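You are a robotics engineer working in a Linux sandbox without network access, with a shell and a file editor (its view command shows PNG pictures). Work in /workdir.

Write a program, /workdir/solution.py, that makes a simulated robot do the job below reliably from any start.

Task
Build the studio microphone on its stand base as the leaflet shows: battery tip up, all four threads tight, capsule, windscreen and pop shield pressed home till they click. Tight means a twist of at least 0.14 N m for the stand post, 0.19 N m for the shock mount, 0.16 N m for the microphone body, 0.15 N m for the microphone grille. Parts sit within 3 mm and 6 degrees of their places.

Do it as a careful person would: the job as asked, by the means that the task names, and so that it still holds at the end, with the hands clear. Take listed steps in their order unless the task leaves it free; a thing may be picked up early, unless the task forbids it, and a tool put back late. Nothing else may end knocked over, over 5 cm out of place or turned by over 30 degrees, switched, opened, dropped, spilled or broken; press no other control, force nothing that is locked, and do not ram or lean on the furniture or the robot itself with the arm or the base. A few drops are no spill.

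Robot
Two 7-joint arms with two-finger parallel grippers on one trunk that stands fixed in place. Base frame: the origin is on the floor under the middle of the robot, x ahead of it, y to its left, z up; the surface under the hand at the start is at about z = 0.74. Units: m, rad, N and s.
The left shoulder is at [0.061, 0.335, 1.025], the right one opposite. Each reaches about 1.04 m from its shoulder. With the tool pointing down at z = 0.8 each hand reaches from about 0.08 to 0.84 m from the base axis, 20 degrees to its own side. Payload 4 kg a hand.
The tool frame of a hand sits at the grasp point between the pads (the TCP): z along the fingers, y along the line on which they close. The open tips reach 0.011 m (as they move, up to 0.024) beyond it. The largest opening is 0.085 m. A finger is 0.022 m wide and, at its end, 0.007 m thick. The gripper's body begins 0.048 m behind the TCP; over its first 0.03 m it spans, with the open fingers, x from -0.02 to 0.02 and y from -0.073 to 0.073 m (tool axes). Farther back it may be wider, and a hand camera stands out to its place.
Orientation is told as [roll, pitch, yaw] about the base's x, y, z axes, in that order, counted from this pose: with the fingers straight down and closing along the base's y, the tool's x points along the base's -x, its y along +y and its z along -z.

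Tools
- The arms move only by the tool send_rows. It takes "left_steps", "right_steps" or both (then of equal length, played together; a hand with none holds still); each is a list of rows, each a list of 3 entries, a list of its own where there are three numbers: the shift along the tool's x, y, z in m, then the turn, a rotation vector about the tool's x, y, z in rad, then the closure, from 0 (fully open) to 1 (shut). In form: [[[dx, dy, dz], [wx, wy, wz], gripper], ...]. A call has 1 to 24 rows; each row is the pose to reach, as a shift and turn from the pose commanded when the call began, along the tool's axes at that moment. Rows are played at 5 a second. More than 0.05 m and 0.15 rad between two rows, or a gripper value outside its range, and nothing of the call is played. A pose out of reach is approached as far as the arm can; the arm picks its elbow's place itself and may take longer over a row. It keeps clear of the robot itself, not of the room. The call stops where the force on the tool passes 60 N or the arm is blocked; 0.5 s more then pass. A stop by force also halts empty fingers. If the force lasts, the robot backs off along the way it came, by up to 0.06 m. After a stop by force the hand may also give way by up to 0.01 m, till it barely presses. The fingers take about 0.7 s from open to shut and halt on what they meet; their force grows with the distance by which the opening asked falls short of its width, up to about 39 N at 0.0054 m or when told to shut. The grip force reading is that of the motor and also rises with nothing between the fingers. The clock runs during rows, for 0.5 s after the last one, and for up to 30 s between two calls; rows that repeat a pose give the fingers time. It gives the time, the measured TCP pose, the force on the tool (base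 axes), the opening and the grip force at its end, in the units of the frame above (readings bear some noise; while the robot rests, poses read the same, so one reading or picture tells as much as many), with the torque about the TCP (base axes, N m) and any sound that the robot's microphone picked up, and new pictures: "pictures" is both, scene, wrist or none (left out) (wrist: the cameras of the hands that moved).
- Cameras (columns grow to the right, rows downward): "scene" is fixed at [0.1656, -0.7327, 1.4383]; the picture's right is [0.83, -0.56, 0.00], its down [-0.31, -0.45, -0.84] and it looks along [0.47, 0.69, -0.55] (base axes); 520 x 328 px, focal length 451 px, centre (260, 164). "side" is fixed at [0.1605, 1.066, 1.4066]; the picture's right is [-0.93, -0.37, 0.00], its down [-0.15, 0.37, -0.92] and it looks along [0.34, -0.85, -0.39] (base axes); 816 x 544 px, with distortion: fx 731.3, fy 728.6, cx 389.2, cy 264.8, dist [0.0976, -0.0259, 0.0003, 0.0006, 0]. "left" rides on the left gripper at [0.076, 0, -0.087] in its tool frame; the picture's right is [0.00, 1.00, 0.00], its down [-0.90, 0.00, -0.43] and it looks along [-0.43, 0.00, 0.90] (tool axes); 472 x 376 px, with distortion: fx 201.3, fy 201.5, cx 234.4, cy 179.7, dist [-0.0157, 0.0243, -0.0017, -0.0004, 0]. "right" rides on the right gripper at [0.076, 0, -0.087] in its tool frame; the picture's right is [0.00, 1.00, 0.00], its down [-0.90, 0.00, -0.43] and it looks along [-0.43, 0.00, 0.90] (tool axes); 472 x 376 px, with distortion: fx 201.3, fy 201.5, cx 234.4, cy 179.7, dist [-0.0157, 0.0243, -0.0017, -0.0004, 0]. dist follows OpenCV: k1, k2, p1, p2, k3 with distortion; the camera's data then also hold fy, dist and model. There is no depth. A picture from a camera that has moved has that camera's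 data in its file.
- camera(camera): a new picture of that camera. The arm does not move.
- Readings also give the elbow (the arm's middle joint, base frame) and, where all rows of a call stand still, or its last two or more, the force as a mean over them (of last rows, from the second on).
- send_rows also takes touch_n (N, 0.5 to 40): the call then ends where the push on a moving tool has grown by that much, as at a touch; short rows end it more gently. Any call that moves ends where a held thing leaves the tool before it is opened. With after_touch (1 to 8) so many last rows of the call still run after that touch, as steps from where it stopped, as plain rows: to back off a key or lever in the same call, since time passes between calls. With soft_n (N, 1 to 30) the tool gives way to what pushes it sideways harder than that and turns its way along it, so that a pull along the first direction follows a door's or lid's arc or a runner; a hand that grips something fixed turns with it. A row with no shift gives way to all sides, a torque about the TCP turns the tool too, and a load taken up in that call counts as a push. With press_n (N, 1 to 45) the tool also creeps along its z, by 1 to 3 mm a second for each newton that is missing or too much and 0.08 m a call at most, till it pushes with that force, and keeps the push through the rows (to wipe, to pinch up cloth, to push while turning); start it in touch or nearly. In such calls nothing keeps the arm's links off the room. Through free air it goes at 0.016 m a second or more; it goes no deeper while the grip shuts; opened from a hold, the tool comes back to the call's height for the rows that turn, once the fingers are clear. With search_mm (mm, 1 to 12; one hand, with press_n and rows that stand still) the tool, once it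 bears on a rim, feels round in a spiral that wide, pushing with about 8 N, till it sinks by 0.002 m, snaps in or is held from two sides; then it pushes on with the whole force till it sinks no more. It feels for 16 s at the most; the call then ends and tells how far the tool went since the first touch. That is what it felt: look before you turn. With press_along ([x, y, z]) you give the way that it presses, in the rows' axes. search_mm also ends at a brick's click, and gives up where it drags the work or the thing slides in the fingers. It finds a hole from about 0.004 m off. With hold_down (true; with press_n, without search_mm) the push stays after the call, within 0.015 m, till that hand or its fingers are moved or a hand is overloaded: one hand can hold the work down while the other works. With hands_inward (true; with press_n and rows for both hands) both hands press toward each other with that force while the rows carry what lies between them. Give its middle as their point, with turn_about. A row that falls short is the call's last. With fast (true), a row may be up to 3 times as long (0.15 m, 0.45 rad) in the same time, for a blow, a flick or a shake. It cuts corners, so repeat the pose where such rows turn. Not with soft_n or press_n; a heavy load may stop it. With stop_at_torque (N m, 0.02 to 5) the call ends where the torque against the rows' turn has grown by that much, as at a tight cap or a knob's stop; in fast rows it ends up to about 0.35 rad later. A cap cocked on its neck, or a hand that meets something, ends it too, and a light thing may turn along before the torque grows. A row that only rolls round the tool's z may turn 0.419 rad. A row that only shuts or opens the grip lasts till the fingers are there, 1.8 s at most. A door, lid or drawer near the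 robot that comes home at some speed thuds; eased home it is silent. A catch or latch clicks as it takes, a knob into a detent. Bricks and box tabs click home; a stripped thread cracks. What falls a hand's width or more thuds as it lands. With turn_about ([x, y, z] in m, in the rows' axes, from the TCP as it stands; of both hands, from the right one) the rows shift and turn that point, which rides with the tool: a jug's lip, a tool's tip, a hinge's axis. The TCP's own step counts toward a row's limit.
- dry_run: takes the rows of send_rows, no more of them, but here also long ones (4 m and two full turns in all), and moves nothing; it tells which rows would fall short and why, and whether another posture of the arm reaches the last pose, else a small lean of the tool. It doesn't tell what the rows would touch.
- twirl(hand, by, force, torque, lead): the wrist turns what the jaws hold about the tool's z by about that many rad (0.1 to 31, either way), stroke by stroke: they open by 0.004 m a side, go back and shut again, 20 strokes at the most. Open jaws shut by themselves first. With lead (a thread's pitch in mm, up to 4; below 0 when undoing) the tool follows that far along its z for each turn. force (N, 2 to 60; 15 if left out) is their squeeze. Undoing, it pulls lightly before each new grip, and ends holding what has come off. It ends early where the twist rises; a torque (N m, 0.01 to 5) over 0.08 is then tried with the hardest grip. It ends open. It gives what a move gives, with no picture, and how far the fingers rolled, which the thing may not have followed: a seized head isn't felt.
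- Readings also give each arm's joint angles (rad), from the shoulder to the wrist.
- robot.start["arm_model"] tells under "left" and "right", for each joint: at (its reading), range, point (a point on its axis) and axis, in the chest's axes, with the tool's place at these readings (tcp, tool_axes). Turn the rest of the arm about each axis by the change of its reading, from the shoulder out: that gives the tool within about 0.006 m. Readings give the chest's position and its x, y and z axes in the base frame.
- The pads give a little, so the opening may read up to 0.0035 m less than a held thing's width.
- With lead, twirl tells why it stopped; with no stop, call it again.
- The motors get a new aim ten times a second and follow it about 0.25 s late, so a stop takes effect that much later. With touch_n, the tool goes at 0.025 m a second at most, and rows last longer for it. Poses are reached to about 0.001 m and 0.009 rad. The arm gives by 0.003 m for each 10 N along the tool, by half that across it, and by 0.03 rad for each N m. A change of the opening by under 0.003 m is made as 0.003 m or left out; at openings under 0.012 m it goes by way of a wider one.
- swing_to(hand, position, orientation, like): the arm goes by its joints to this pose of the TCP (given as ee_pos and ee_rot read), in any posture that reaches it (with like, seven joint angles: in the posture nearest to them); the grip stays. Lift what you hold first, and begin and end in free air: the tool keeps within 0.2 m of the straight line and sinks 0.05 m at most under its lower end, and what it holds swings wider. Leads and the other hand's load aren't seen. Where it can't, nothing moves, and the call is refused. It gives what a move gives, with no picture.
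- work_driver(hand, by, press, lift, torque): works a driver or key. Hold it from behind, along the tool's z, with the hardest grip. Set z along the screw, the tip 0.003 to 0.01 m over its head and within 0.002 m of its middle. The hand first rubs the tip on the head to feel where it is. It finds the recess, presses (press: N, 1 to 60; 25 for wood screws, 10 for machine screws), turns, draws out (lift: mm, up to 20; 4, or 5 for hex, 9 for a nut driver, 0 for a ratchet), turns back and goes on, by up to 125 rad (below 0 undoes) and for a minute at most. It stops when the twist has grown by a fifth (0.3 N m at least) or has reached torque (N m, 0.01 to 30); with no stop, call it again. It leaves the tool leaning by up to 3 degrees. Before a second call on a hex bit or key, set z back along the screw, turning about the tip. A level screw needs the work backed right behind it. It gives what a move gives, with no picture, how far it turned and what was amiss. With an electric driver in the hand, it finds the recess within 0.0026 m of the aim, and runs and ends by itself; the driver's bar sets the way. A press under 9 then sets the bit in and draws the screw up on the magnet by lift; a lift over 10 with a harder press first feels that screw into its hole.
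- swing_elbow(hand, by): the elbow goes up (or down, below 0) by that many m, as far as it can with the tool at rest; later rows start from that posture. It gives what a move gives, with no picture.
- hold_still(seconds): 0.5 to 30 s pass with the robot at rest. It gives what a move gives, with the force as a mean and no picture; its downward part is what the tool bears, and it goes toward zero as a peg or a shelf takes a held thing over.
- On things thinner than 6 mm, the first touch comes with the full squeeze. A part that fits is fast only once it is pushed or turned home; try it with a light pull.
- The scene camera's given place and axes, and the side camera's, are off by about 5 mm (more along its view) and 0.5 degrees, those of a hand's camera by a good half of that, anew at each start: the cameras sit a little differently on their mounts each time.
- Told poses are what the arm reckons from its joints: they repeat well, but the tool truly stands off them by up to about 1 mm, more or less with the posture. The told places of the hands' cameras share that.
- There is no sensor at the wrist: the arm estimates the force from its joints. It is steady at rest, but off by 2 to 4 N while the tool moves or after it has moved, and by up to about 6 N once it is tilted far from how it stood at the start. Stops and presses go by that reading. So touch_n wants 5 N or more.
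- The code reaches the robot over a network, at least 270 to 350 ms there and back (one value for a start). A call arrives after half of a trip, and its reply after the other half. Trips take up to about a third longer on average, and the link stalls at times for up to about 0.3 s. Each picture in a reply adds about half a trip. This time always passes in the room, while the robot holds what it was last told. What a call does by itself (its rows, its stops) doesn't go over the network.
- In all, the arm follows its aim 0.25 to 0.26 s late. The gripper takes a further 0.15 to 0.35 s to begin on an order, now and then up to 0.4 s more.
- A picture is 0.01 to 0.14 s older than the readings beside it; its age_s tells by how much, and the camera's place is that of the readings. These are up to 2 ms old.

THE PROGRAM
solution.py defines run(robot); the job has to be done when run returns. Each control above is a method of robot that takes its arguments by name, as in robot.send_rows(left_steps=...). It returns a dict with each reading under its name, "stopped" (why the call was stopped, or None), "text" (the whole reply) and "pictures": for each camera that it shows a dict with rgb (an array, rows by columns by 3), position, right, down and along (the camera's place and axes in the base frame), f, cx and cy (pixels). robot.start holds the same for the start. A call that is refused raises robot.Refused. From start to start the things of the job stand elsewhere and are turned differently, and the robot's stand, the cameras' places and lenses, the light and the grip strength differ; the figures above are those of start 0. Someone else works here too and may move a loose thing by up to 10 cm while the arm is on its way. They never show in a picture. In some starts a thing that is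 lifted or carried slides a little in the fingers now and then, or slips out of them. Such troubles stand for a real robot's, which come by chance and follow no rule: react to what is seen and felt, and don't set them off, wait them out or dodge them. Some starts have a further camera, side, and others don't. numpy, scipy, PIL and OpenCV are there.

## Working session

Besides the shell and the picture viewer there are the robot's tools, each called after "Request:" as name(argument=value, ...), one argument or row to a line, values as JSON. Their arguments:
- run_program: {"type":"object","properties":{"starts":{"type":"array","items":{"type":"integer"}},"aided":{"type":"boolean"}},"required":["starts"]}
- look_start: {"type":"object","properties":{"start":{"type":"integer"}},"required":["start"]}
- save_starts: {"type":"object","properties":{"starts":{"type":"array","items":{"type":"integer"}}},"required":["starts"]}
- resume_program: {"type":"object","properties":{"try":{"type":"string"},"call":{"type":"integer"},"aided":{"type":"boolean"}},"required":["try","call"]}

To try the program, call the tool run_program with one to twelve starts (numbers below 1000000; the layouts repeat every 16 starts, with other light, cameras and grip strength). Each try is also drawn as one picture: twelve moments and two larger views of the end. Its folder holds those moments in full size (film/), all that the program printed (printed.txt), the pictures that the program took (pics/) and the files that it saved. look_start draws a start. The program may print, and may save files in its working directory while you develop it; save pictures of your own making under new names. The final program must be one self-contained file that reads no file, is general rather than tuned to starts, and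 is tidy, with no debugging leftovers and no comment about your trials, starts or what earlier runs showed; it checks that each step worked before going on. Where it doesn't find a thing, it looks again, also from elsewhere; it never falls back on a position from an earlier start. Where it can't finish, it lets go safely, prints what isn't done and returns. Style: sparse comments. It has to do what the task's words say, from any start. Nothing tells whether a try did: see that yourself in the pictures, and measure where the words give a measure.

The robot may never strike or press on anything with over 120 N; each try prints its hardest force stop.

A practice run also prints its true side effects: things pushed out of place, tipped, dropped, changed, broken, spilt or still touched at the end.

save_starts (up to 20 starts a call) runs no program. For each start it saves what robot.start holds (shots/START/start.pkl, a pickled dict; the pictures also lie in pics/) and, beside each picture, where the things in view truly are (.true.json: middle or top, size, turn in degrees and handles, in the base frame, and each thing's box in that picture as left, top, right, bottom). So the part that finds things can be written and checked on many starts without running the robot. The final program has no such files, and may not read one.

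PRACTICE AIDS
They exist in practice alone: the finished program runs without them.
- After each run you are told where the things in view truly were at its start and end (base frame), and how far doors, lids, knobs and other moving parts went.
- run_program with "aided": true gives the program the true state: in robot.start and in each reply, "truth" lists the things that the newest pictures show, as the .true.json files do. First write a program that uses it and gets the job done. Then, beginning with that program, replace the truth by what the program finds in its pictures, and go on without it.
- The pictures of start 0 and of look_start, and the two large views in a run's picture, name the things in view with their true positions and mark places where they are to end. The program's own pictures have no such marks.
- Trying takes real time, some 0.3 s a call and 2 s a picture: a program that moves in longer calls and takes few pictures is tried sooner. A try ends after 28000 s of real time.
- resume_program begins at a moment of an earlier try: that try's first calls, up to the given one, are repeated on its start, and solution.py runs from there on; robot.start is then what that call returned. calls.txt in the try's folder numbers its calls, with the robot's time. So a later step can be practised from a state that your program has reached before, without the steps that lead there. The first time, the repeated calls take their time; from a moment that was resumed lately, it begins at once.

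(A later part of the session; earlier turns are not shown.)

View /workdir/start0/pics/000_side.png

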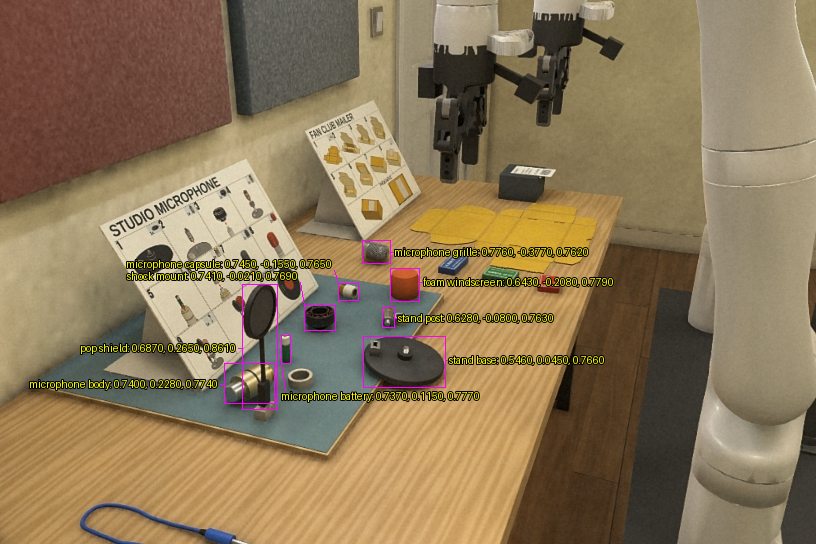

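Request:
run_program(
  starts=[100,101,102,103,104,105,106,107,108,109,110,111],
)

```text
start 100: the program ran to its end; ended at 1726 s after 528 calls; force stops 0; side effects: none; picture: runs/036_start100/film.png
truly, at the start (base frame, m): stand base middle [0.507, 0.076, 0.768], turned 67.0 degrees; microphone battery middle [0.665, 0.13, 0.777], turned -170.0 degrees; stand post middle [0.692, 0.285, 0.763], turned -63.0 degrees; shock mount middle [0.535, 0.274, 0.769], turned 18.0 degrees; microphone body middle [0.662, 0.058, 0.774], turned -100.0 degrees; microphone capsule middle [0.543, -0.182, 0.765], turned -61.0 degrees; microphone grille middle [0.689, -0.141, 0.774], turned 110.0 degrees; foam windscreen middle [0.664, -0.025, 0.779], turned -136.0 degrees; pop shield middle [0.642, 0.298, 0.861], turned -93.0 degrees; tuner box middle [0.433, -0.378, 0.749], turned -3.0 degrees; plectrum tin middle [0.328, -0.38, 0.748], turned -84.0 degrees
truly, at the end (base frame, m): stand base middle [0.374, -0.034, 0.758], turned 34.0 degrees; microphone battery middle [0.374, -0.034, 0.892], turned 180.0 degrees; stand post middle [0.374, -0.034, 0.792], turned 138.0 degrees; shock mount middle [0.374, -0.034, 0.825], turned -1.0 degrees; microphone body middle [0.374, -0.034, 0.864], turned 129.0 degrees; microphone capsule middle [0.374, -0.034, 0.92], turned 105.0 degrees; microphone grille middle [0.374, -0.034, 0.923], turned -79.0 degrees; foam windscreen middle [0.374, -0.034, 0.934], turned -134.0 degrees; pop shield middle [0.404, -0.078, 0.865], turned 32.0 degrees; yellow plug middle [0.539, 0.581, 0.747], turned -90.0 degrees; yellow plug middle [0.539, 0.621, 0.747], turned -90.0 degrees; blue plug middle [0.554, 0.537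, 0.747], turned -90.0 degrees; mailer left back ear middle [0.51, -0.55, 0.741], turned to 0.0 degrees (shut 90.0, open 0.0); mailer left lid wing middle [0.609, -0.564, 0.741], turned to 0.0 degrees (shut 90.0, open 0.0); mailer back wall middle [0.511, -0.685, 0.741], turned to -0.0 degrees (shut 90.0, open 0.0); blue plug middle [0.554, 0.497, 0.747], turned -90.0 degrees
truly, parts that move: mailer left back ear turns from 90 (shut) to 0 (open) degrees: 0 at the start, 0 to 0 on the way, 0 at the end; mailer left lid wing turns from 90 (shut) to 0 (open) degrees: 0 at the start, 0 to 0 on the way, 0 at the end; mailer back wall turns from 90 (shut) to 0 (open) degrees: -0 at the start, -0 to -0 on the way, -0 at the end; mailer lid turns from 90 (shut) to 0 (open) degrees: -0 at the start, -0 to -0 on the way, -0 at the end; mailer left outer wall turns from 90 (shut) to 0 (open) degrees: 0 at the start, 0 to 0 on the way, 0 at the end; mailer left wall top turns from 90 (shut) to 0 (open) degrees: 0 at the start, 0 to 0 on the way, 0 at the end; mailer left inner wall turns from 90 (shut) to 0 (open) degrees: 0 at the start, 0 to 0 on the way, 0 at the end; mailer tuck flap turns from 90 (shut) to 0 (open) degrees: -0 at the start, -0 to -0 on the way, -0 at the end

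start 101: the program ran to its end; ended at 2811 s after 888 calls; force stops 0; side effects: none; picture: runs/036_start101/film.png
truly, at the start (base frame, m): stand base middle [0.534, 0.026, 0.77], turned -90.0 degrees; microphone battery middle [0.482, -0.174, 0.777], turned 98.0 degrees; stand post middle [0.45, 0.295, 0.763], turned -114.0 degrees; shock mount middle [0.51, 0.289, 0.769], turned -91.0 degrees; microphone body middle [0.642, 0.21, 0.774], turned 36.0 degrees; microphone capsule middle [0.406, -0.135, 0.753], turned -148.0 degrees; microphone grille middle [0.466, -0.309, 0.768], turned -93.0 degrees; foam windscreen middle [0.603, -0.111, 0.779], turned 18.0 degrees; pop shield middle [0.571, 0.254, 0.861], turned -90.0 degrees; blue plug middle [0.504, 0.497, 0.747], turned -90.0 degrees; blue plug middle [0.504, 0.537, 0.747], turned -90.0 degrees; leaflet middle [0.795, 0.028, 0.885], turned -90.0 degrees
truly, at the end (base frame, m): stand base middle [0.328, 0.004, 0.758], turned 42.0 degrees; microphone battery middle [0.328, 0.003, 0.892], turned 18.0 degrees; stand post middle [0.328, 0.004, 0.792], turned 165.0 degrees; shock mount middle [0.328, 0.004, 0.825], turned -88.0 degrees; microphone body middle [0.328, 0.004, 0.864], turned -9.0 degrees; microphone capsule middle [0.328, 0.004, 0.92], turned -84.0 degrees; microphone grille middle [0.328, 0.004, 0.923], turned -165.0 degrees; foam windscreen middle [0.328, 0.004, 0.934], turned 17.0 degrees; pop shield middle [0.364, -0.036, 0.865], turned 42.0 degrees; yellow plug middle [0.489, 0.581, 0.747], turned -90.0 degrees; yellow plug middle [0.489, 0.621, 0.747], turned -90.0 degrees; blue plug middle [0.504, 0.537, 0.747], turned -90.0 degrees; mailer left lid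 wing middle [0.559, -0.564, 0.741], turned to 0.0 degrees (shut 90.0, open 0.0); yellow patch lead middle [0.609, 0.602, 0.743]; mailer lid middle [0.558, -0.685, 0.741], turned to -0.0 degrees (shut 90.0, open 0.0); blue plug middle [0.504, 0.497, 0.747], turned -90.0 degrees
truly, parts that move: mailer left lid wing turns from 90 (shut) to 0 (open) degrees: 0 at the start, 0 to 0 on the way, 0 at the end; mailer lid turns from 90 (shut) to 0 (open) degrees: -0 at the start, -0 to -0 on the way, -0 at the end; mailer left back ear turns from 90 (shut) to 0 (open) degrees: 0 at the start, 0 to 0 on the way, 0 at the end; mailer back wall turns from 90 (shut) to 0 (open) degrees: -0 at the start, -0 to -0 on the way, -0 at the end; mailer tuck flap turns from 90 (shut) to 0 (open) degrees: -0 at the start, -0 to -0 on the way, -0 at the end; mailer left outer wall turns from 90 (shut) to 0 (open) degrees: 0 at the start, 0 to 0 on the way, 0 at the end; mailer left inner wall turns from 90 (shut) to 0 (open) degrees: 0 at the start, 0 to 0 on the way, 0 at the end; mailer left wall top turns from 90 (shut) to 0 (open) degrees: 0 at the start, 0 to 0 on the way, 0 at the end
the post is out of the hands' reach
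the body slipped out of the fingers
the battery did not stay on
the battery slipped out of the fingers
the grille slipped out of the fingers

start 102: the program ran to its end; ended at 1737 s after 519 calls; force stops 0; side effects: none; picture: runs/036_start102/film.png
truly, at the start (base frame, m): stand base middle [0.517, -0.128, 0.77], turned -164.0 degrees; microphone battery middle [0.52, -0.268, 0.777], turned 16.0 degrees; stand post middle [0.476, 0.155, 0.763], turned -126.0 degrees; shock mount middle [0.63, 0.119, 0.769], turned 65.0 degrees; microphone body middle [0.453, 0.088, 0.774], turned -132.0 degrees; microphone capsule middle [0.469, -0.278, 0.765], turned -142.0 degrees; microphone grille middle [0.65, -0.065, 0.774], turned 165.0 degrees; foam windscreen middle [0.646, -0.316, 0.779], turned 28.0 degrees; pop shield middle [0.561, 0.13, 0.861], turned -87.0 degrees; blue plug middle [0.504, 0.397, 0.747], turned -90.0 degrees; blue plug middle [0.504, 0.437, 0.747], turned -90.0 degrees
truly, at the end (base frame, m): stand base middle [0.321, -0.049, 0.758], turned 44.0 degrees; microphone battery middle [0.321, -0.049, 0.892], turned 18.0 degrees; stand post middle [0.321, -0.049, 0.792], turned -18.0 degrees; shock mount middle [0.321, -0.049, 0.825], turned 92.0 degrees; microphone body middle [0.321, -0.049, 0.864], turned -98.0 degrees; microphone capsule middle [0.321, -0.049, 0.92], turned -69.0 degrees; microphone grille middle [0.321, -0.049, 0.923], turned 123.0 degrees; foam windscreen middle [0.321, -0.049, 0.934], turned 30.0 degrees; pop shield middle [0.358, -0.087, 0.865], turned 44.0 degrees; patch bay middle [0.536, 0.695, 0.766], turned -90.0 degrees; yellow plug middle [0.489, 0.521, 0.747], turned -90.0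 degrees; mailer left lid wing middle [0.559, -0.664, 0.741], turned to 0.0 degrees (shut 90.0, open 0.0); album middle [0.498, -0.505, 0.748], turned -95.0 degrees; mailer left back ear middle [0.46, -0.65, 0.741], turned to 0.0 degrees (shut 90.0, open 0.0); green plug middle [0.662, 0.603, 0.747], turned 0.0 degrees; yellow plug middle [0.489, 0.481, 0.747], turned -90.0 degrees
truly, parts that move: mailer left lid wing turns from 90 (shut) to 0 (open) degrees: 0 at the start, 0 to 0 on the way, 0 at the end; mailer left back ear turns from 90 (shut) to 0 (open) degrees: 0 at the start, 0 to 0 on the way, 0 at the end; mailer left wall top turns from 90 (shut) to 0 (open) degrees: 0 at the start, 0 to 0 on the way, 0 at the end; mailer left inner wall turns from 90 (shut) to 0 (open) degrees: 0 at the start, 0 to 0 on the way, 0 at the end; mailer left outer wall turns from 90 (shut) to 0 (open) degrees: 0 at the start, 0 to 0 on the way, 0 at the end

start 103: the program ran to its end; ended at 1807 s after 539 calls; force stops 0; side effects: none; picture: runs/036_start103/film.png
truly, at the start (base frame, m): stand base middle [0.579, -0.103, 0.768], turned -4.0 degrees; microphone battery middle [0.753, 0.016, 0.777], turned 77.0 degrees; stand post middle [0.629, -0.261, 0.763], turned 99.0 degrees; shock mount middle [0.584, 0.136, 0.769], turned 48.0 degrees; microphone body middle [0.768, -0.178, 0.774], turned -150.0 degrees; microphone capsule middle [0.793, -0.052, 0.765], turned 1.0 degrees; microphone grille middle [0.494, -0.459, 0.762], turned 63.0 degrees; foam windscreen middle [0.751, -0.321, 0.779], turned -134.0 degrees; pop shield middle [0.695, 0.119, 0.861], turned -90.0 degrees; tuner box middle [0.483, -0.578, 0.749], turned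 -3.0 degrees; plectrum tin middle [0.378, -0.58, 0.748], turned -84.0 degrees; album middle [0.598, -0.605, 0.748], turned -95.0 degrees; blue plug middle [0.604, 0.297, 0.747], turned -90.0 degrees; mailer left inner wall middle [0.463, -0.676, 0.741], turned to 0.0 degrees (shut 90.0, open 0.0); blue plug middle [0.604, 0.337, 0.747], turned -90.0 degrees
truly, at the end (base frame, m): stand base middle [0.448, -0.045, 0.758], turned 40.0 degrees; microphone battery middle [0.448, -0.045, 0.892], turned 59.0 degrees; stand post middle [0.448, -0.045, 0.792], turned 151.0 degrees; shock mount middle [0.448, -0.045, 0.825], turned 39.0 degrees; microphone body middle [0.448, -0.045, 0.864], turned 117.0 degrees; microphone capsule middle [0.448, -0.045, 0.92], turned -13.0 degrees; microphone grille middle [0.448, -0.045, 0.923], turned -153.0 degrees; foam windscreen middle [0.448, -0.045, 0.934], turned -103.0 degrees; pop shield middle [0.482, -0.086, 0.865], turned 40.0 degrees; patch bay middle [0.636, 0.595, 0.766], turned -90.0 degrees; tuner box middle [0.483, -0.578, 0.749], turned -3.0 degrees; album middle [0.598, -0.605, 0.748], turned -95.0 degrees; mailer left inner wall middle [0.463, -0.676, 0.741], turned to 0.0 degrees (shut 90.0, open 0.0); mailer left wall top middle [0.463, -0.71, 0.741], turned to 0.0 degrees (shut 90.0, open 0.0); plectrum tin middle [0.378, -0.58, 0.748], turned -84.0 degrees; mailer left back ear middle [0.56, -0.75, 0.741], turned to 0.0 degrees (shut 90.0, open 0.0)
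truly, parts that move: mailer left inner wall turns from 90 (shut) to 0 (open) degrees: 0 at the start, 0 to 0 on the way, 0 at the end; mailer left wall top turns from 90 (shut) to 0 (open) degrees: 0 at the start, 0 to 0 on the way, 0 at the end; mailer left outer wall turns from 90 (shut) to 0 (open) degrees: 0 at the start, 0 to 0 on the way, 0 at the end; mailer left back ear turns from 90 (shut) to 0 (open) degrees: 0 at the start, 0 to 0 on the way, 0 at the end
the hand met something near the body

start 104: the program ran to its end; ended at 1664 s after 512 calls; force stops 0; side effects: none; picture: runs/036_start104/film.png
truly, at the start (base frame, m): stand base middle [0.506, -0.111, 0.768], turned -11.0 degrees; microphone battery middle [0.503, -0.351, 0.765], turned 132.0 degrees; stand post middle [0.556, 0.05, 0.763], turned -60.0 degrees; shock mount middle [0.509, 0.134, 0.769], turned -43.0 degrees; microphone body middle [0.704, -0.123, 0.774], turned -161.0 degrees; microphone capsule middle [0.59, -0.355, 0.765], turned -118.0 degrees; microphone grille middle [0.616, -0.232, 0.774], turned 170.0 degrees; foam windscreen middle [0.696, -0.33, 0.779], turned 7.0 degrees; pop shield middle [0.616, 0.11, 0.861], turned -87.0 degrees
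truly, at the end (base frame, m): stand base middle [0.378, -0.051, 0.758], turned 38.0 degrees; microphone battery middle [0.378, -0.051, 0.892], turned 124.0 degrees; stand post middle [0.378, -0.051, 0.792], turned 122.0 degrees; shock mount middle [0.378, -0.051, 0.825], turned -56.0 degrees; microphone body middle [0.378, -0.051, 0.864], turned -143.0 degrees; microphone capsule middle [0.378, -0.051, 0.92], turned 139.0 degrees; microphone grille middle [0.378, -0.051, 0.923], turned 142.0 degrees; foam windscreen middle [0.378, -0.051, 0.934], turned 2.0 degrees; pop shield middle [0.41, -0.093, 0.865], turned 40.0 degrees; patch bay middle [0.586, 0.645, 0.766], turned -90.0 degrees; album middle [0.548, -0.555, 0.748], turned -95.0 degrees; mailer left back ear middle [0.51, -0.7, 0.741], turned to 0.0 degrees (shut 90.0, open 0.0); tuner box middle [0.433, -0.528, 0.749], turned -3.0 degrees; yellow plug middle [0.539, 0.471, 0.747], turned -90.0 degrees; mailer left inner wall middle [0.413, -0.626, 0.741], turned to 0.0 degrees (shut 90.0, open 0.0); mailer left lid wing middle [0.609, -0.714, 0.741], turned to 0.0 degrees (shut 90.0, open 0.0)
truly, parts that move: mailer left back ear turns from 90 (shut) to 0 (open) degrees: 0 at the start, 0 to 0 on the way, 0 at the end; mailer left inner wall turns from 90 (shut) to 0 (open) degrees: 0 at the start, 0 to 0 on the way, 0 at the end; mailer left lid wing turns from 90 (shut) to 0 (open) degrees: 0 at the start, 0 to 0 on the way, 0 at the end; mailer left wall top turns from 90 (shut) to 0 (open) degrees: 0 at the start, 0 to 0 on the way, 0 at the end; mailer left outer wall turns from 90 (shut) to 0 (open) degrees: 0 at the start, 0 to 0 on the way, 0 at the end

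start 105: the program ran to its end; ended at 1866 s after 575 calls; force stops 0; side effects: none; picture: runs/036_start105/film.png
truly, at the start (base frame, m): stand base middle [0.615, -0.173, 0.77], turned 102.0 degrees; microphone battery middle [0.429, -0.393, 0.747], turned 90.0 degrees; stand post middle [0.443, -0.146, 0.758], turned 147.0 degrees; shock mount middle [0.466, 0.058, 0.769], turned -168.0 degrees; microphone body middle [0.651, 0.013, 0.774], turned -19.0 degrees; microphone capsule middle [0.665, -0.32, 0.765], turned -158.0 degrees; microphone grille middle [0.479, -0.338, 0.774], turned -113.0 degrees; foam windscreen middle [0.599, -0.404, 0.779], turned -146.0 degrees; pop shield middle [0.584, 0.085, 0.861], turned -90.0 degrees
truly, at the end (base frame, m): stand base middle [0.344, -0.039, 0.758], turned 38.0 degrees; microphone battery middle [0.343, -0.039, 0.892], turned 67.0 degrees; stand post middle [0.344, -0.039, 0.792], turned -143.0 degrees; shock mount middle [0.344, -0.039, 0.825], turned -170.0 degrees; microphone body middle [0.344, -0.039, 0.864], turned 85.0 degrees; microphone capsule middle [0.344, -0.039, 0.92], turned -90.0 degrees; microphone grille middle [0.344, -0.039, 0.923], turned 96.0 degrees; foam windscreen middle [0.344, -0.039, 0.934], turned -118.0 degrees; pop shield middle [0.376, -0.081, 0.865], turned 39.0 degrees; patch bay middle [0.536, 0.595, 0.766], turned -90.0 degrees; album middle [0.498, -0.605, 0.748], turned -95.0 degrees; green plug middle [0.662, 0.503, 0.747], turned 0.0 degrees; tuner box middle [0.383, -0.578, 0.749], turned -3.0 degrees; mailer left lid wing middle [0.559, -0.764, 0.741], turned to 0.0 degrees (shut 90.0, open 0.0); yellow plug middle [0.489, 0.421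, 0.747], turned -90.0 degrees; mailer left back ear middle [0.46, -0.75, 0.741], turned to 0.0 degrees (shut 90.0, open 0.0)
truly, parts that move: mailer left back ear turns from 90 (shut) to 0 (open) degrees: 0 at the start, 0 to 0 on the way, 0 at the end; mailer left lid wing turns from 90 (shut) to 0 (open) degrees: 0 at the start, 0 to 0 on the way, 0 at the end; mailer left inner wall turns from 90 (shut) to 0 (open) degrees: 0 at the start, 0 to 0 on the way, 0 at the end; mailer left wall top turns from 90 (shut) to 0 (open) degrees: 0 at the start, 0 to 0 on the way, 0 at the end; mailer left outer wall turns from 90 (shut) to 0 (open) degrees: 0 at the start, 0 to 0 on the way, 0 at the end
the fingers did not close on the post

start 106: the program ran to its end; ended at 1786 s after 549 calls; force stops 0; side effects: none; picture: runs/036_start106/film.png
truly, at the start (base frame, m): stand base middle [0.535, -0.015, 0.77], turned -89.0 degrees; microphone battery middle [0.47, -0.278, 0.777], turned 0.0 degrees; stand post middle [0.464, 0.078, 0.763], turned -83.0 degrees; shock mount middle [0.507, 0.253, 0.769], turned -22.0 degrees; microphone body middle [0.645, 0.207, 0.774], turned -24.0 degrees; microphone capsule middle [0.592, -0.317, 0.753], turned -86.0 degrees; microphone grille middle [0.451, -0.169, 0.773], turned -179.0 degrees; foam windscreen middle [0.57, -0.18, 0.779], turned -172.0 degrees; pop shield middle [0.569, 0.213, 0.861], turned -89.0 degrees; blue plug middle [0.504, 0.397, 0.747], turned -90.0 degrees; blue plug middle [0.504, 0.437, 0.747], turned -90.0 degrees; yellow plug middle [0.489, 0.481, 0.747], turned -90.0 degrees
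truly, at the end (base frame, m): stand base middle [0.328, -0.038, 0.758], turned 35.0 degrees; microphone battery middle [0.329, -0.038, 0.892], turned -1.0 degrees; stand post middle [0.328, -0.038, 0.792], turned -126.0 degrees; shock mount middle [0.328, -0.038, 0.825], turned -34.0 degrees; microphone body middle [0.328, -0.038, 0.864], turned 160.0 degrees; microphone capsule middle [0.328, -0.038, 0.92], turned 156.0 degrees; microphone grille middle [0.328, -0.038, 0.923], turned 165.0 degrees; foam windscreen middle [0.328, -0.038, 0.934], turned -147.0 degrees; pop shield middle [0.359, -0.081, 0.865], turned 34.0 degrees; patch bay middle [0.536, 0.695, 0.766], turned -90.0 degrees; mailer left lid wing middle [0.559, -0.664, 0.741], turned to 0.0 degrees (shut 90.0, open 0.0); yellow plug middle [0.489, 0.521, 0.747], turned -90.0 degrees; album middle [0.498, -0.505, 0.748], turned -95.0 degrees; mailer left back ear middle [0.46, -0.65, 0.741], turned to 0.0 degrees (shut 90.0, open 0.0); green plug middle [0.662, 0.603, 0.747], turned 0.0 degrees; yellow plug middle [0.489, 0.481, 0.747], turned -90.0 degrees
truly, parts that move: mailer left lid wing turns from 90 (shut) to 0 (open) degrees: 0 at the start, 0 to 0 on the way, 0 at the end; mailer left back ear turns from 90 (shut) to 0 (open) degrees: 0 at the start, 0 to 0 on the way, 0 at the end; mailer left wall top turns from 90 (shut) to 0 (open) degrees: 0 at the start, 0 to 0 on the way, 0 at the end; mailer left inner wall turns from 90 (shut) to 0 (open) degrees: 0 at the start, 0 to 0 on the way, 0 at the end; mailer left outer wall turns from 90 (shut) to 0 (open) degrees: 0 at the start, 0 to 0 on the way, 0 at the end
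the body slipped out of the fingers

start 107: the program ran to its end; ended at 933 s after 368 calls; force stops 0; side effects: mc post on the floor; picture: runs/036_start107/film.png
truly, at the start (base frame, m): stand base middle [0.532, -0.114, 0.77], turned 166.0 degrees; microphone battery middle [0.718, -0.37, 0.777], turned 80.0 degrees; stand post middle [0.494, 0.153, 0.751], turned 168.0 degrees; shock mount middle [0.574, 0.109, 0.769], turned 38.0 degrees; microphone body middle [0.704, -0.063, 0.774], turned -31.0 degrees; microphone capsule middle [0.662, -0.379, 0.765], turned 118.0 degrees; microphone grille middle [0.638, -0.283, 0.774], turned 93.0 degrees; foam windscreen middle [0.714, -0.192, 0.779], turned 113.0 degrees; pop shield middle [0.637, 0.12, 0.861], turned -90.0 degrees; blue plug middle [0.554, 0.297, 0.747], turned -90.0 degrees; blue plug middle [0.554, 0.337, 0.747], turned -90.0 degrees; yellow plug middle [0.539, 0.381, 0.747], turned -90.0 degrees; blue patch lead middle [0.674, 0.317, 0.743]; yellow plug middle [0.539, 0.421, 0.747], turned -90.0 degrees
truly, at the end (base frame, m): stand base middle [0.389, -0.048, 0.758], turned 46.0 degrees; microphone battery middle [0.718, -0.37, 0.777], turned 80.0 degrees; stand post middle [0.363, 0.212, 0.011], turned -3.0 degrees; shock mount middle [0.558, 0.042, 0.769], turned 35.0 degrees; microphone body middle [0.704, -0.063, 0.774], turned -31.0 degrees; microphone capsule middle [0.662, -0.379, 0.765], turned 118.0 degrees; microphone grille middle [0.638, -0.284, 0.774], turned -96.0 degrees; foam windscreen middle [0.714, -0.192, 0.779], turned 113.0 degrees; pop shield middle [0.635, 0.12, 0.861], turned -90.0 degrees; patch bay middle [0.586, 0.595, 0.766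], turned -90.0 degrees; album middle [0.548, -0.605, 0.748], turned -95.0 degrees; tuner box middle [0.433, -0.578, 0.749], turned -3.0 degrees; mailer left inner wall middle [0.413, -0.676, 0.741], turned to 0.0 degrees (shut 90.0, open 0.0); mailer left back ear middle [0.51, -0.75, 0.741], turned to 0.0 degrees (shut 90.0, open 0.0); mailer left wall top middle [0.413, -0.71, 0.741], turned to 0.0 degrees (shut 90.0, open 0.0); yellow plug middle [0.539, 0.421, 0.747], turned -90.0 degrees
truly, parts that move: mailer left inner wall turns from 90 (shut) to 0 (open) degrees: 0 at the start, 0 to 0 on the way, 0 at the end; mailer left back ear turns from 90 (shut) to 0 (open) degrees: 0 at the start, 0 to 0 on the way, 0 at the end; mailer left wall top turns from 90 (shut) to 0 (open) degrees: 0 at the start, 0 to 0 on the way, 0 at the end; mailer left lid wing turns from 90 (shut) to 0 (open) degrees: 0 at the start, 0 to 0 on the way, 0 at the end
the fingers did not close on the post
the post slipped out of the fingers
the post was not found
the post is out of the hands' reach
the post is out of the hands' reach
the post is out of the hands' reach
the post is out of the hands' reach
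the post is out of the hands' reach
Not fitted: post, shock mount, body, battery, capsule, grille, windscreen, pop shield

start 108: the program ran to its end; ended at 1886 s after 599 calls; force stops 0; side effects: none; picture: runs/036_start108/film.png
truly, at the start (base frame, m): stand base middle [0.619, 0.064, 0.77], turned 97.0 degrees; microphone battery middle [0.586, -0.187, 0.777], turned 127.0 degrees; stand post middle [0.569, 0.246, 0.763], turned -171.0 degrees; shock mount middle [0.754, 0.153, 0.769], turned -51.0 degrees; microphone body middle [0.755, 0.037, 0.774], turned 64.0 degrees; microphone capsule middle [0.646, -0.167, 0.765], turned 90.0 degrees; microphone grille middle [0.731, -0.066, 0.774], turned -162.0 degrees; foam windscreen middle [0.737, -0.207, 0.779], turned 84.0 degrees; pop shield middle [0.675, 0.278, 0.861], turned -88.0 degrees; mailer left outer wall middle [0.463, -0.595, 0.741], turned to 0.0 degrees (shut 90.0, open 0.0); mailer left wall top middle [0.463, -0.56, 0.741], turned to 0.0 degrees (shut 90.0, open 0.0); mailer left inner wall middle [0.463, -0.526, 0.741], turned to 0.0 degrees (shut 90.0, open 0.0); mailer left front ear middle [0.366, -0.6, 0.741], turned to -0.0 degrees (shut 90.0, open 0.0); mailer left back ear middle [0.56, -0.6, 0.741], turned to 0.0 degrees (shut 90.0, open 0.0); mailer middle [0.463, -0.735, 0.741], turned -90.0 degrees; tuner box middle [0.483, -0.428, 0.749], turned -3.0 degrees
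truly, at the end (base frame, m): stand base middle [0.436, -0.034, 0.758], turned 37.0 degrees; microphone battery middle [0.436, -0.034, 0.892], turned 127.0 degrees; stand post middle [0.436, -0.034, 0.792], turned 138.0 degrees; shock mount middle [0.436, -0.034, 0.825], turned -58.0 degrees; microphone body middle [0.436, -0.034, 0.864], turned 121.0 degrees; microphone capsule middle [0.436, -0.034, 0.92], turned 145.0 degrees; microphone grille middle [0.436, -0.034, 0.923], turned -76.0 degrees; foam windscreen middle [0.436, -0.034, 0.934], turned 75.0 degrees; pop shield middle [0.468, -0.076, 0.865], turned 38.0 degrees; mailer left back ear middle [0.56, -0.6, 0.741], turned to 0.0 degrees (shut 90.0, open 0.0); yellow plug middle [0.589, 0.571, 0.747], turned -90.0 degrees; yellow plug middle [0.589, 0.531, 0.747], turned -90.0 degrees; mailer left outer wall middle [0.463, -0.595, 0.741], turned to 0.0 degrees (shut 90.0, open 0.0); mailer left wall top middle [0.463, -0.56, 0.741], turned to 0.0 degrees (shut 90.0, open 0.0); mailer left inner wall middle [0.463, -0.526, 0.741], turned to 0.0 degrees (shut 90.0, open 0.0); patch bay middle [0.636, 0.745, 0.766], turned -90.0 degrees
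truly, parts that move: mailer left outer wall turns from 90 (shut) to 0 (open) degrees: 0 at the start, 0 to 0 on the way, 0 at the end; mailer left wall top turns from 90 (shut) to 0 (open) degrees: 0 at the start, 0 to 0 on the way, 0 at the end; mailer left inner wall turns from 90 (shut) to 0 (open) degrees: 0 at the start, 0 to 0 on the way, 0 at the end; mailer left front ear turns from 90 (shut) to 0 (open) degrees: -0 at the start, -0 to -0 on the way, -0 at the end; mailer left back ear turns from 90 (shut) to 0 (open) degrees: 0 at the start, 0 to 0 on the way, 0 at the end; mailer back wall turns from 90 (shut) to 0 (open) degrees: -0 at the start, -0 to -0 on the way, -0 at the end; mailer left lid wing turns from 90 (shut) to 0 (open) degrees: 0 at the start, 0 to 0 on the way, 0 at the end
the base did not come up
the base slipped out of the fingers
the fingers did not close on the capsule

start 109: the program ran to its end; ended at 2511 s after 781 calls; force stops 0; side effects: none; picture: runs/036_start109/film.png
truly, at the start (base frame, m): stand base middle [0.519, 0.185, 0.767], turned 147.0 degrees; microphone battery middle [0.503, -0.125, 0.777], turned -17.0 degrees; stand post middle [0.69, -0.17, 0.763], turned 36.0 degrees; shock mount middle [0.707, -0.034, 0.769], turned -95.0 degrees; microphone body middle [0.624, -0.012, 0.774], turned 7.0 degrees; microphone capsule middle [0.687, -0.269, 0.765], turned -115.0 degrees; microphone grille middle [0.614, -0.226, 0.78], turned -93.0 degrees; foam windscreen middle [0.526, -0.364, 0.779], turned -109.0 degrees; pop shield middle [0.639, 0.131, 0.861], turned -93.0 degrees
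truly, at the end (base frame, m): stand base middle [0.381, -0.024, 0.758], turned 42.0 degrees; microphone battery middle [0.381, -0.024, 0.892], turned -21.0 degrees; stand post middle [0.381, -0.024, 0.792], turned 70.0 degrees; shock mount middle [0.381, -0.024, 0.825], turned -103.0 degrees; microphone body middle [0.381, -0.024, 0.864], turned 100.0 degrees; microphone capsule middle [0.381, -0.024, 0.92], turned 118.0 degrees; microphone grille middle [0.381, -0.024, 0.923], turned -95.0 degrees; foam windscreen middle [0.381, -0.024, 0.934], turned -83.0 degrees; pop shield middle [0.417, -0.063, 0.865], turned 41.0 degrees; patch bay middle [0.586, 0.645, 0.766], turned -90.0 degrees; album middle [0.548, -0.555, 0.748], turned -95.0 degrees; tuner box middle [0.433, -0.528, 0.749], turned -3.0 degrees; mailer left back ear middle [0.51, -0.7, 0.741], turned to 0.0 degrees (shut 90.0, open 0.0); yellow plug middle [0.539, 0.471, 0.747], turned -90.0 degrees; mailer left inner wall middle [0.413, -0.626, 0.741], turned to 0.0 degrees (shut 90.0, open 0.0); mailer left lid wing middle [0.609, -0.714, 0.741], turned to 0.0 degrees (shut 90.0, open 0.0)
truly, parts that move: mailer left back ear turns from 90 (shut) to 0 (open) degrees: 0 at the start, 0 to 0 on the way, 0 at the end; mailer left inner wall turns from 90 (shut) to 0 (open) degrees: 0 at the start, 0 to 0 on the way, 0 at the end; mailer left lid wing turns from 90 (shut) to 0 (open) degrees: 0 at the start, 0 to 0 on the way, 0 at the end; mailer left wall top turns from 90 (shut) to 0 (open) degrees: 0 at the start, 0 to 0 on the way, 0 at the end; mailer left outer wall turns from 90 (shut) to 0 (open) degrees: 0 at the start, 0 to 0 on the way, 0 at the end
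the post slipped out of the fingers
the post slipped out of the fingers

start 110: the program ran to its end; ended at 2051 s after 624 calls; force stops 0; side effects: none; picture: runs/036_start110/film.png
truly, at the start (base frame, m): stand base middle [0.685, -0.067, 0.77], turned 176.0 degrees; microphone battery middle [0.57, -0.305, 0.777], turned -24.0 degrees; stand post middle [0.709, 0.066, 0.763], turned -136.0 degrees; shock mount middle [0.717, 0.216, 0.769], turned 85.0 degrees; microphone body middle [0.573, 0.158, 0.774], turned 0.0 degrees; microphone capsule middle [0.569, -0.231, 0.765], turned -179.0 degrees; microphone grille middle [0.644, -0.244, 0.774], turned 154.0 degrees; foam windscreen middle [0.694, -0.314, 0.779], turned 86.0 degrees; pop shield middle [0.653, 0.166, 0.861], turned -85.0 degrees
truly, at the end (base frame, m): stand base middle [0.42, -0.042, 0.758], turned 31.0 degrees; microphone battery middle [0.421, -0.042, 0.892], turned -24.0 degrees; stand post middle [0.42, -0.042, 0.792], turned 109.0 degrees; shock mount middle [0.42, -0.042, 0.825], turned 98.0 degrees; microphone body middle [0.42, -0.042, 0.864], turned 162.0 degrees; microphone capsule middle [0.42, -0.042, 0.92], turned 109.0 degrees; microphone grille middle [0.42, -0.042, 0.923], turned 108.0 degrees; foam windscreen middle [0.42, -0.042, 0.934], turned 90.0 degrees; pop shield middle [0.448, -0.087, 0.865], turned 30.0 degrees; patch bay middle [0.636, 0.695, 0.766], turned -90.0 degrees; mailer left back ear middle [0.56, -0.65, 0.741], turned to 0.0 degrees (shut 90.0, open 0.0); yellow plug middle [0.589, 0.521, 0.747], turned -90.0 degrees; mailer left wall top middle [0.463, -0.61, 0.741], turned to 0.0 degrees (shut 90.0, open 0.0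); mailer left inner wall middle [0.463, -0.576, 0.741], turned to 0.0 degrees (shut 90.0, open 0.0); album middle [0.598, -0.505, 0.748], turned -95.0 degrees; mailer left outer wall middle [0.463, -0.645, 0.741], turned to 0.0 degrees (shut 90.0, open 0.0)
truly, parts that move: mailer left back ear turns from 90 (shut) to 0 (open) degrees: 0 at the start, 0 to 0 on the way, 0 at the end; mailer left wall top turns from 90 (shut) to 0 (open) degrees: 0 at the start, 0 to 0 on the way, 0 at the end; mailer left inner wall turns from 90 (shut) to 0 (open) degrees: 0 at the start, 0 to 0 on the way, 0 at the end; mailer left outer wall turns from 90 (shut) to 0 (open) degrees: 0 at the start, 0 to 0 on the way, 0 at the end; mailer left lid wing turns from 90 (shut) to 0 (open) degrees: 0 at the start, 0 to 0 on the way, 0 at the end
the fingers did not close on the post
the post slipped out of the fingers
the battery slipped out of the fingers

start 111: the program ran to its end; ended at 4311 s after 1426 calls; force stops 0; side effects: none; picture: runs/036_start111/film.png
truly, at the start (base frame, m): stand base middle [0.644, 0.075, 0.77], turned -89.0 degrees; microphone battery middle [0.562, -0.039, 0.777], turned -6.0 degrees; stand post middle [0.539, 0.201, 0.758], turned 150.0 degrees; shock mount middle [0.602, 0.271, 0.769], turned 9.0 degrees; microphone body middle [0.75, -0.069, 0.774], turned -170.0 degrees; microphone capsule middle [0.622, -0.042, 0.765], turned -174.0 degrees; microphone grille middle [0.676, -0.054, 0.78], turned -89.0 degrees; foam windscreen middle [0.541, -0.195, 0.774], turned -117.0 degrees; pop shield middle [0.678, 0.304, 0.861], turned -89.0 degrees
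truly, at the end (base frame, m): stand base middle [0.44, 0.054, 0.758], turned 44.0 degrees; microphone battery middle [0.562, -0.039, 0.777], turned -6.0 degrees; stand post middle [0.44, 0.054, 0.792], turned 141.0 degrees; shock mount middle [0.44, 0.054, 0.825], turned 30.0 degrees; microphone body middle [0.61, 0.116, 0.791], turned 106.0 degrees; microphone capsule middle [0.625, -0.042, 0.765], turned 6.0 degrees; microphone grille middle [0.676, -0.054, 0.78], turned -89.0 degrees; foam windscreen middle [0.541, -0.195, 0.774], turned -117.0 degrees; pop shield middle [0.682, 0.304, 0.861], turned -89.0 degrees; mailer left back ear middle [0.56, -0.55, 0.741], turned to 0.0 degrees (shut 90.0, open 0.0); mailer back wall middle [0.561, -0.685, 0.741], turned to -0.0 degrees (shut 90.0, open 0.0); mailer left outer wall middle [0.463, -0.545, 0.741], turned to 0.0 degrees (shut 90.0, open 0.0); blue plug middle [0.604, 0.497, 0.747], turned -90.0 degrees; mailer middle [0.463, -0.685, 0.741], turned -90.0 degrees; mailer left wall top middle [0.463, -0.51, 0.741], turned to 0.0 degrees (shut 90.0, open 0.0); mailer left lid wing middle [0.659, -0.564, 0.741], turned to 0.0 degrees (shut 90.0, open 0.0)
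truly, parts that move: mailer left back ear turns from 90 (shut) to 0 (open) degrees: 0 at the start, 0 to 0 on the way, 0 at the end; mailer back wall turns from 90 (shut) to 0 (open) degrees: -0 at the start, -0 to -0 on the way, -0 at the end; mailer left outer wall turns from 90 (shut) to 0 (open) degrees: 0 at the start, 0 to 0 on the way, 0 at the end; mailer left wall top turns from 90 (shut) to 0 (open) degrees: 0 at the start, 0 to 0 on the way, 0 at the end; mailer left lid wing turns from 90 (shut) to 0 (open) degrees: 0 at the start, 0 to 0 on the way, 0 at the end; mailer lid turns from 90 (shut) to 0 (open) degrees: -0 at the start, -0 to -0 on the way, -0 at the end; mailer left inner wall turns from 90 (shut) to 0 (open) degrees: 0 at the start, 0 to 0 on the way, 0 at the end; mailer left front ear turns from 90 (shut) to 0 (open) degrees: -0 at the start, -0 to -0 on the way, -0 at the end
the base slipped out of the fingers
the fingers did not close on the post
the post slipped out of the fingers
the body could not be taken
the body slipped out of the fingers
the body could not be taken
the body could not be taken
the body could not be taken
the body could not be taken
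the body could not be taken
Not fitted: body, battery, capsule, grille, windscreen, pop shield
```

```bash
cd /workdir; cut -c1-170 runs/036_start107/log.txt | head -70
```

```text
  0    0 == step post
  0    0 survey for: ['base', 'post', 'shock mount', 'body', 'battery', 'capsule', 'grille', 'windscreen', 'pop shield']
 24   66 review 1 base at (531.5 -115.0 770.0) tilt 0 q 3.7 
 26   70 review 2 base at (532.0 -115.0 770.0) tilt 0 q 3.7 
 27   73 pick base r S a0 lean 0 m12 w26
 39  107     touch at +10.2 F [  0.7   0.6 -13.7]
 42  112 set base (386.7 -49.1 740.0)
 60  155 calib left (-0.1 0.3 3.9 -2.9 1.4 5.8) at (387.5 -48.3 758.0) tilt 0
 76  194 calib right (3.2 -0.7 2.1 -2.8 -4.7 3.2) at (386.9 -49.1 758.0) tilt 0
 82  211 tower at (386.9 -49.1 758.0) tilt 0
 84  217 review 1 post at (498.1 151.5 751.0) tilt 90 q 1.5 
 86  221 review 2 post at (495.1 150.9 751.0) tilt 90 q 1.5 
 87  226 pick post r L a90 lean 15 m12 w22
 93  237 PRINT the fingers did not close on the post
 99  250 review 1 post at (499.1 154.1 751.8) tilt 93 q 1.7 
104  268 review 2 post at (499.8 153.3 752.0) tilt 90 q 1.8 
105  273 pick post r L a90 lean 15 m12 w22
112  286     send_rows ['stopped in row 5 (right hand): the held thing left the tool']
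112  286 PRINT the post slipped out of the fingers
113  287     send_rows ['heard: thud']
114  289     send_rows ['heard: thud']
115  291 survey for: ['post']
135  337 survey for: ['post']
153  381 PRINT the post was not found
153  381 == step post
153  381 survey for: ['post']
171  424 survey for: ['post']
195  485 tower at (386.9 -49.1 758.0) tilt 0
195  485 PRINT the post is out of the hands' reach
195  485 == step post
195  485 survey for: ['post']
214  534 survey for: ['post']
238  595 tower at (386.9 -48.9 758.0) tilt 0
238  595 PRINT the post is out of the hands' reach
238  595 == step post
238  595 survey for: ['post']
257  640 survey for: ['post']
281  703 tower at (386.9 -48.9 758.0) tilt 0
281  703 PRINT the post is out of the hands' reach
281  703 == step post
281  703 survey for: ['post']
300  751 survey for: ['post']
323  811 tower at (386.9 -48.9 758.0) tilt 0
323  811 PRINT the post is out of the hands' reach
323  811 == step post
323  811 survey for: ['post']
342  857 survey for: ['post']
366  919 tower at (386.9 -49.3 758.0) tilt 0
366  919 PRINT the post is out of the hands' reach
368  933 PRINT Not fitted: post, shock mount, body, battery, capsule, grille, windscreen, pop shield
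368  933 end real 719 cpu 112
```

```bash
cd /workdir; sed -n '/== step body/,$p' runs/036_start111/log.txt | cut -c1-150 | head -70
```

```text
320 1016 == step body
326 1030 tower at (438.9 54.7 758.0) tilt 0
329 1040 review 1 body at (747.3 -68.8 774.0) tilt 90 q 3.3 
331 1046 review 2 body at (747.8 -68.8 774.0) tilt 90 q 3.4 
332 1052 pick body r S a62 lean 28 m12 w44
342 1078     touch at +10.4 F [1.  1.2 2.1]
345 1082 set body (611.1 116.2 752.0)
350 1102 review 1 body at (611.6 116.7 791.0) tilt 0 q 2.8 
352 1112 review 2 body at (611.6 116.2 791.0) tilt 0 q 2.9 
353 1120 pick body l S a0 lean 0 m12 w44
359 1135     touch at +9.3 F [ 0.2  1.2 -1.8]
362 1140 set body (611.1 116.2 752.0)
364 1148 review 1 body at (611.1 115.2 791.0) tilt 0 q 2.6 
366 1159 review 2 body at (611.1 115.2 791.0) tilt 0 q 2.7 
367 1167 pick body l S a0 lean 0 m12 w44
376 1185     touch at +9.1 F [-0.7 -1.2 -1.9]
379 1190 set body (611.1 116.2 752.0)
381 1198 review 1 body at (610.6 117.2 791.0) tilt 0 q 2.9 
383 1210 review 2 body at (611.4 117.2 791.0) tilt 0 q 3.0 
384 1218 pick body l S a0 lean 0 m12 w44
393 1236     touch at +8.9 F [ 1.5 -0.5 -2. ]
396 1241 set body (611.1 116.2 752.0)
398 1249 review 1 body at (611.4 115.4 791.0) tilt 0 q 2.9 
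400 1262 review 2 body at (611.4 115.7 791.0) tilt 0 q 2.9 
401 1270 pick body l S a0 lean 0 m12 w44
410 1288     touch at +8.9 F [ 1.4 -0.7 -2. ]
413 1293 set body (611.1 116.2 752.0)
415 1301 review 1 body at (612.0 115.0 791.0) tilt 0 q 2.9 
417 1311 review 2 body at (612.0 115.5 791.0) tilt 0 q 2.8 
418 1320 pick body l S a0 lean 0 m12 w44
427 1338     touch at +9.0 F [-0.4 -0.2 -2.4]
430 1343 set body (611.1 116.2 752.0)
432 1351 review 1 body at (610.6 115.9 791.0) tilt 0 q 2.7 
435 1367 review 2 body at (610.6 115.9 791.0) tilt 0 q 2.8 
436 1374 pick body l S a0 lean 0 m12 w44
445 1392     touch at +9.4 F [ 0.2 -0.4 -2.6]
448 1397 set body (611.1 116.2 752.0)
450 1404 review 1 body at (611.0 116.7 791.0) tilt 0 q 2.9 
453 1416 review 2 body at (611.3 116.7 791.0) tilt 0 q 2.9 
454 1425 pick body l S a0 lean 0 m12 w44
463 1443     touch at +9.1 F [-0.1  0.2 -3.4]
466 1448 set body (611.1 116.2 752.0)
468 1456 review 1 body at (610.6 116.9 791.0) tilt 0 q 2.7 
472 1473 review 2 body at (611.1 116.2 791.0) tilt 0 q 2.8 
473 1481 pick body l S a0 lean 0 m12 w44
480 1497     touch at +9.2 F [ 0.2 -1.3 -2.2]
483 1502 set body (611.1 116.2 752.0)
485 1509 review 1 body at (610.1 116.2 791.0) tilt 0 q 2.6 
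487 1516 review 2 body at (610.4 116.4 791.0) tilt 0 q 2.7 
488 1526 pick body l S a0 lean 0 m12 w44
497 1544     touch at +9.0 F [-0.2 -0.5 -2.9]
500 1548 set body (611.1 116.2 752.0)
500 1548 PRINT the body could not be taken
500 1548 == step body
508 1574 tower at (439.1 54.3 758.0) tilt 0
512 1592 review 1 body at (611.7 117.2 791.0) tilt 0 q 2.9 
515 1605 review 2 body at (611.7 116.7 791.0) tilt 0 q 2.9 
516 1614 pick body l S a0 lean 0 m12 w44
525 1632     touch at +10.0 F [-0.6 -1.1 -3.2]
528 1637 set body (611.1 116.2 752.0)
530 1644 review 1 body at (610.1 116.2 791.0) tilt 0 q 2.9 
532 1654 review 2 body at (610.9 115.2 791.0) tilt 0 q 2.9 
533 1661 pick body l S a0 lean 0 m12 w44
542 1679     touch at +9.2 F [-1.3 -0.8 -3.4]
545 1684 set body (611.1 116.2 752.0)
547 1692 review 1 body at (611.1 117.2 791.0) tilt 0 q 2.9 
549 1701 review 2 body at (611.6 116.9 791.0) tilt 0 q 2.9 
550 1710 pick body l S a0 lean 0 m12 w44
559 1728     touch at +9.4 F [ 1.  -0.4 -3.6]
562 1732 set body (611.1 116.2 752.0)
```

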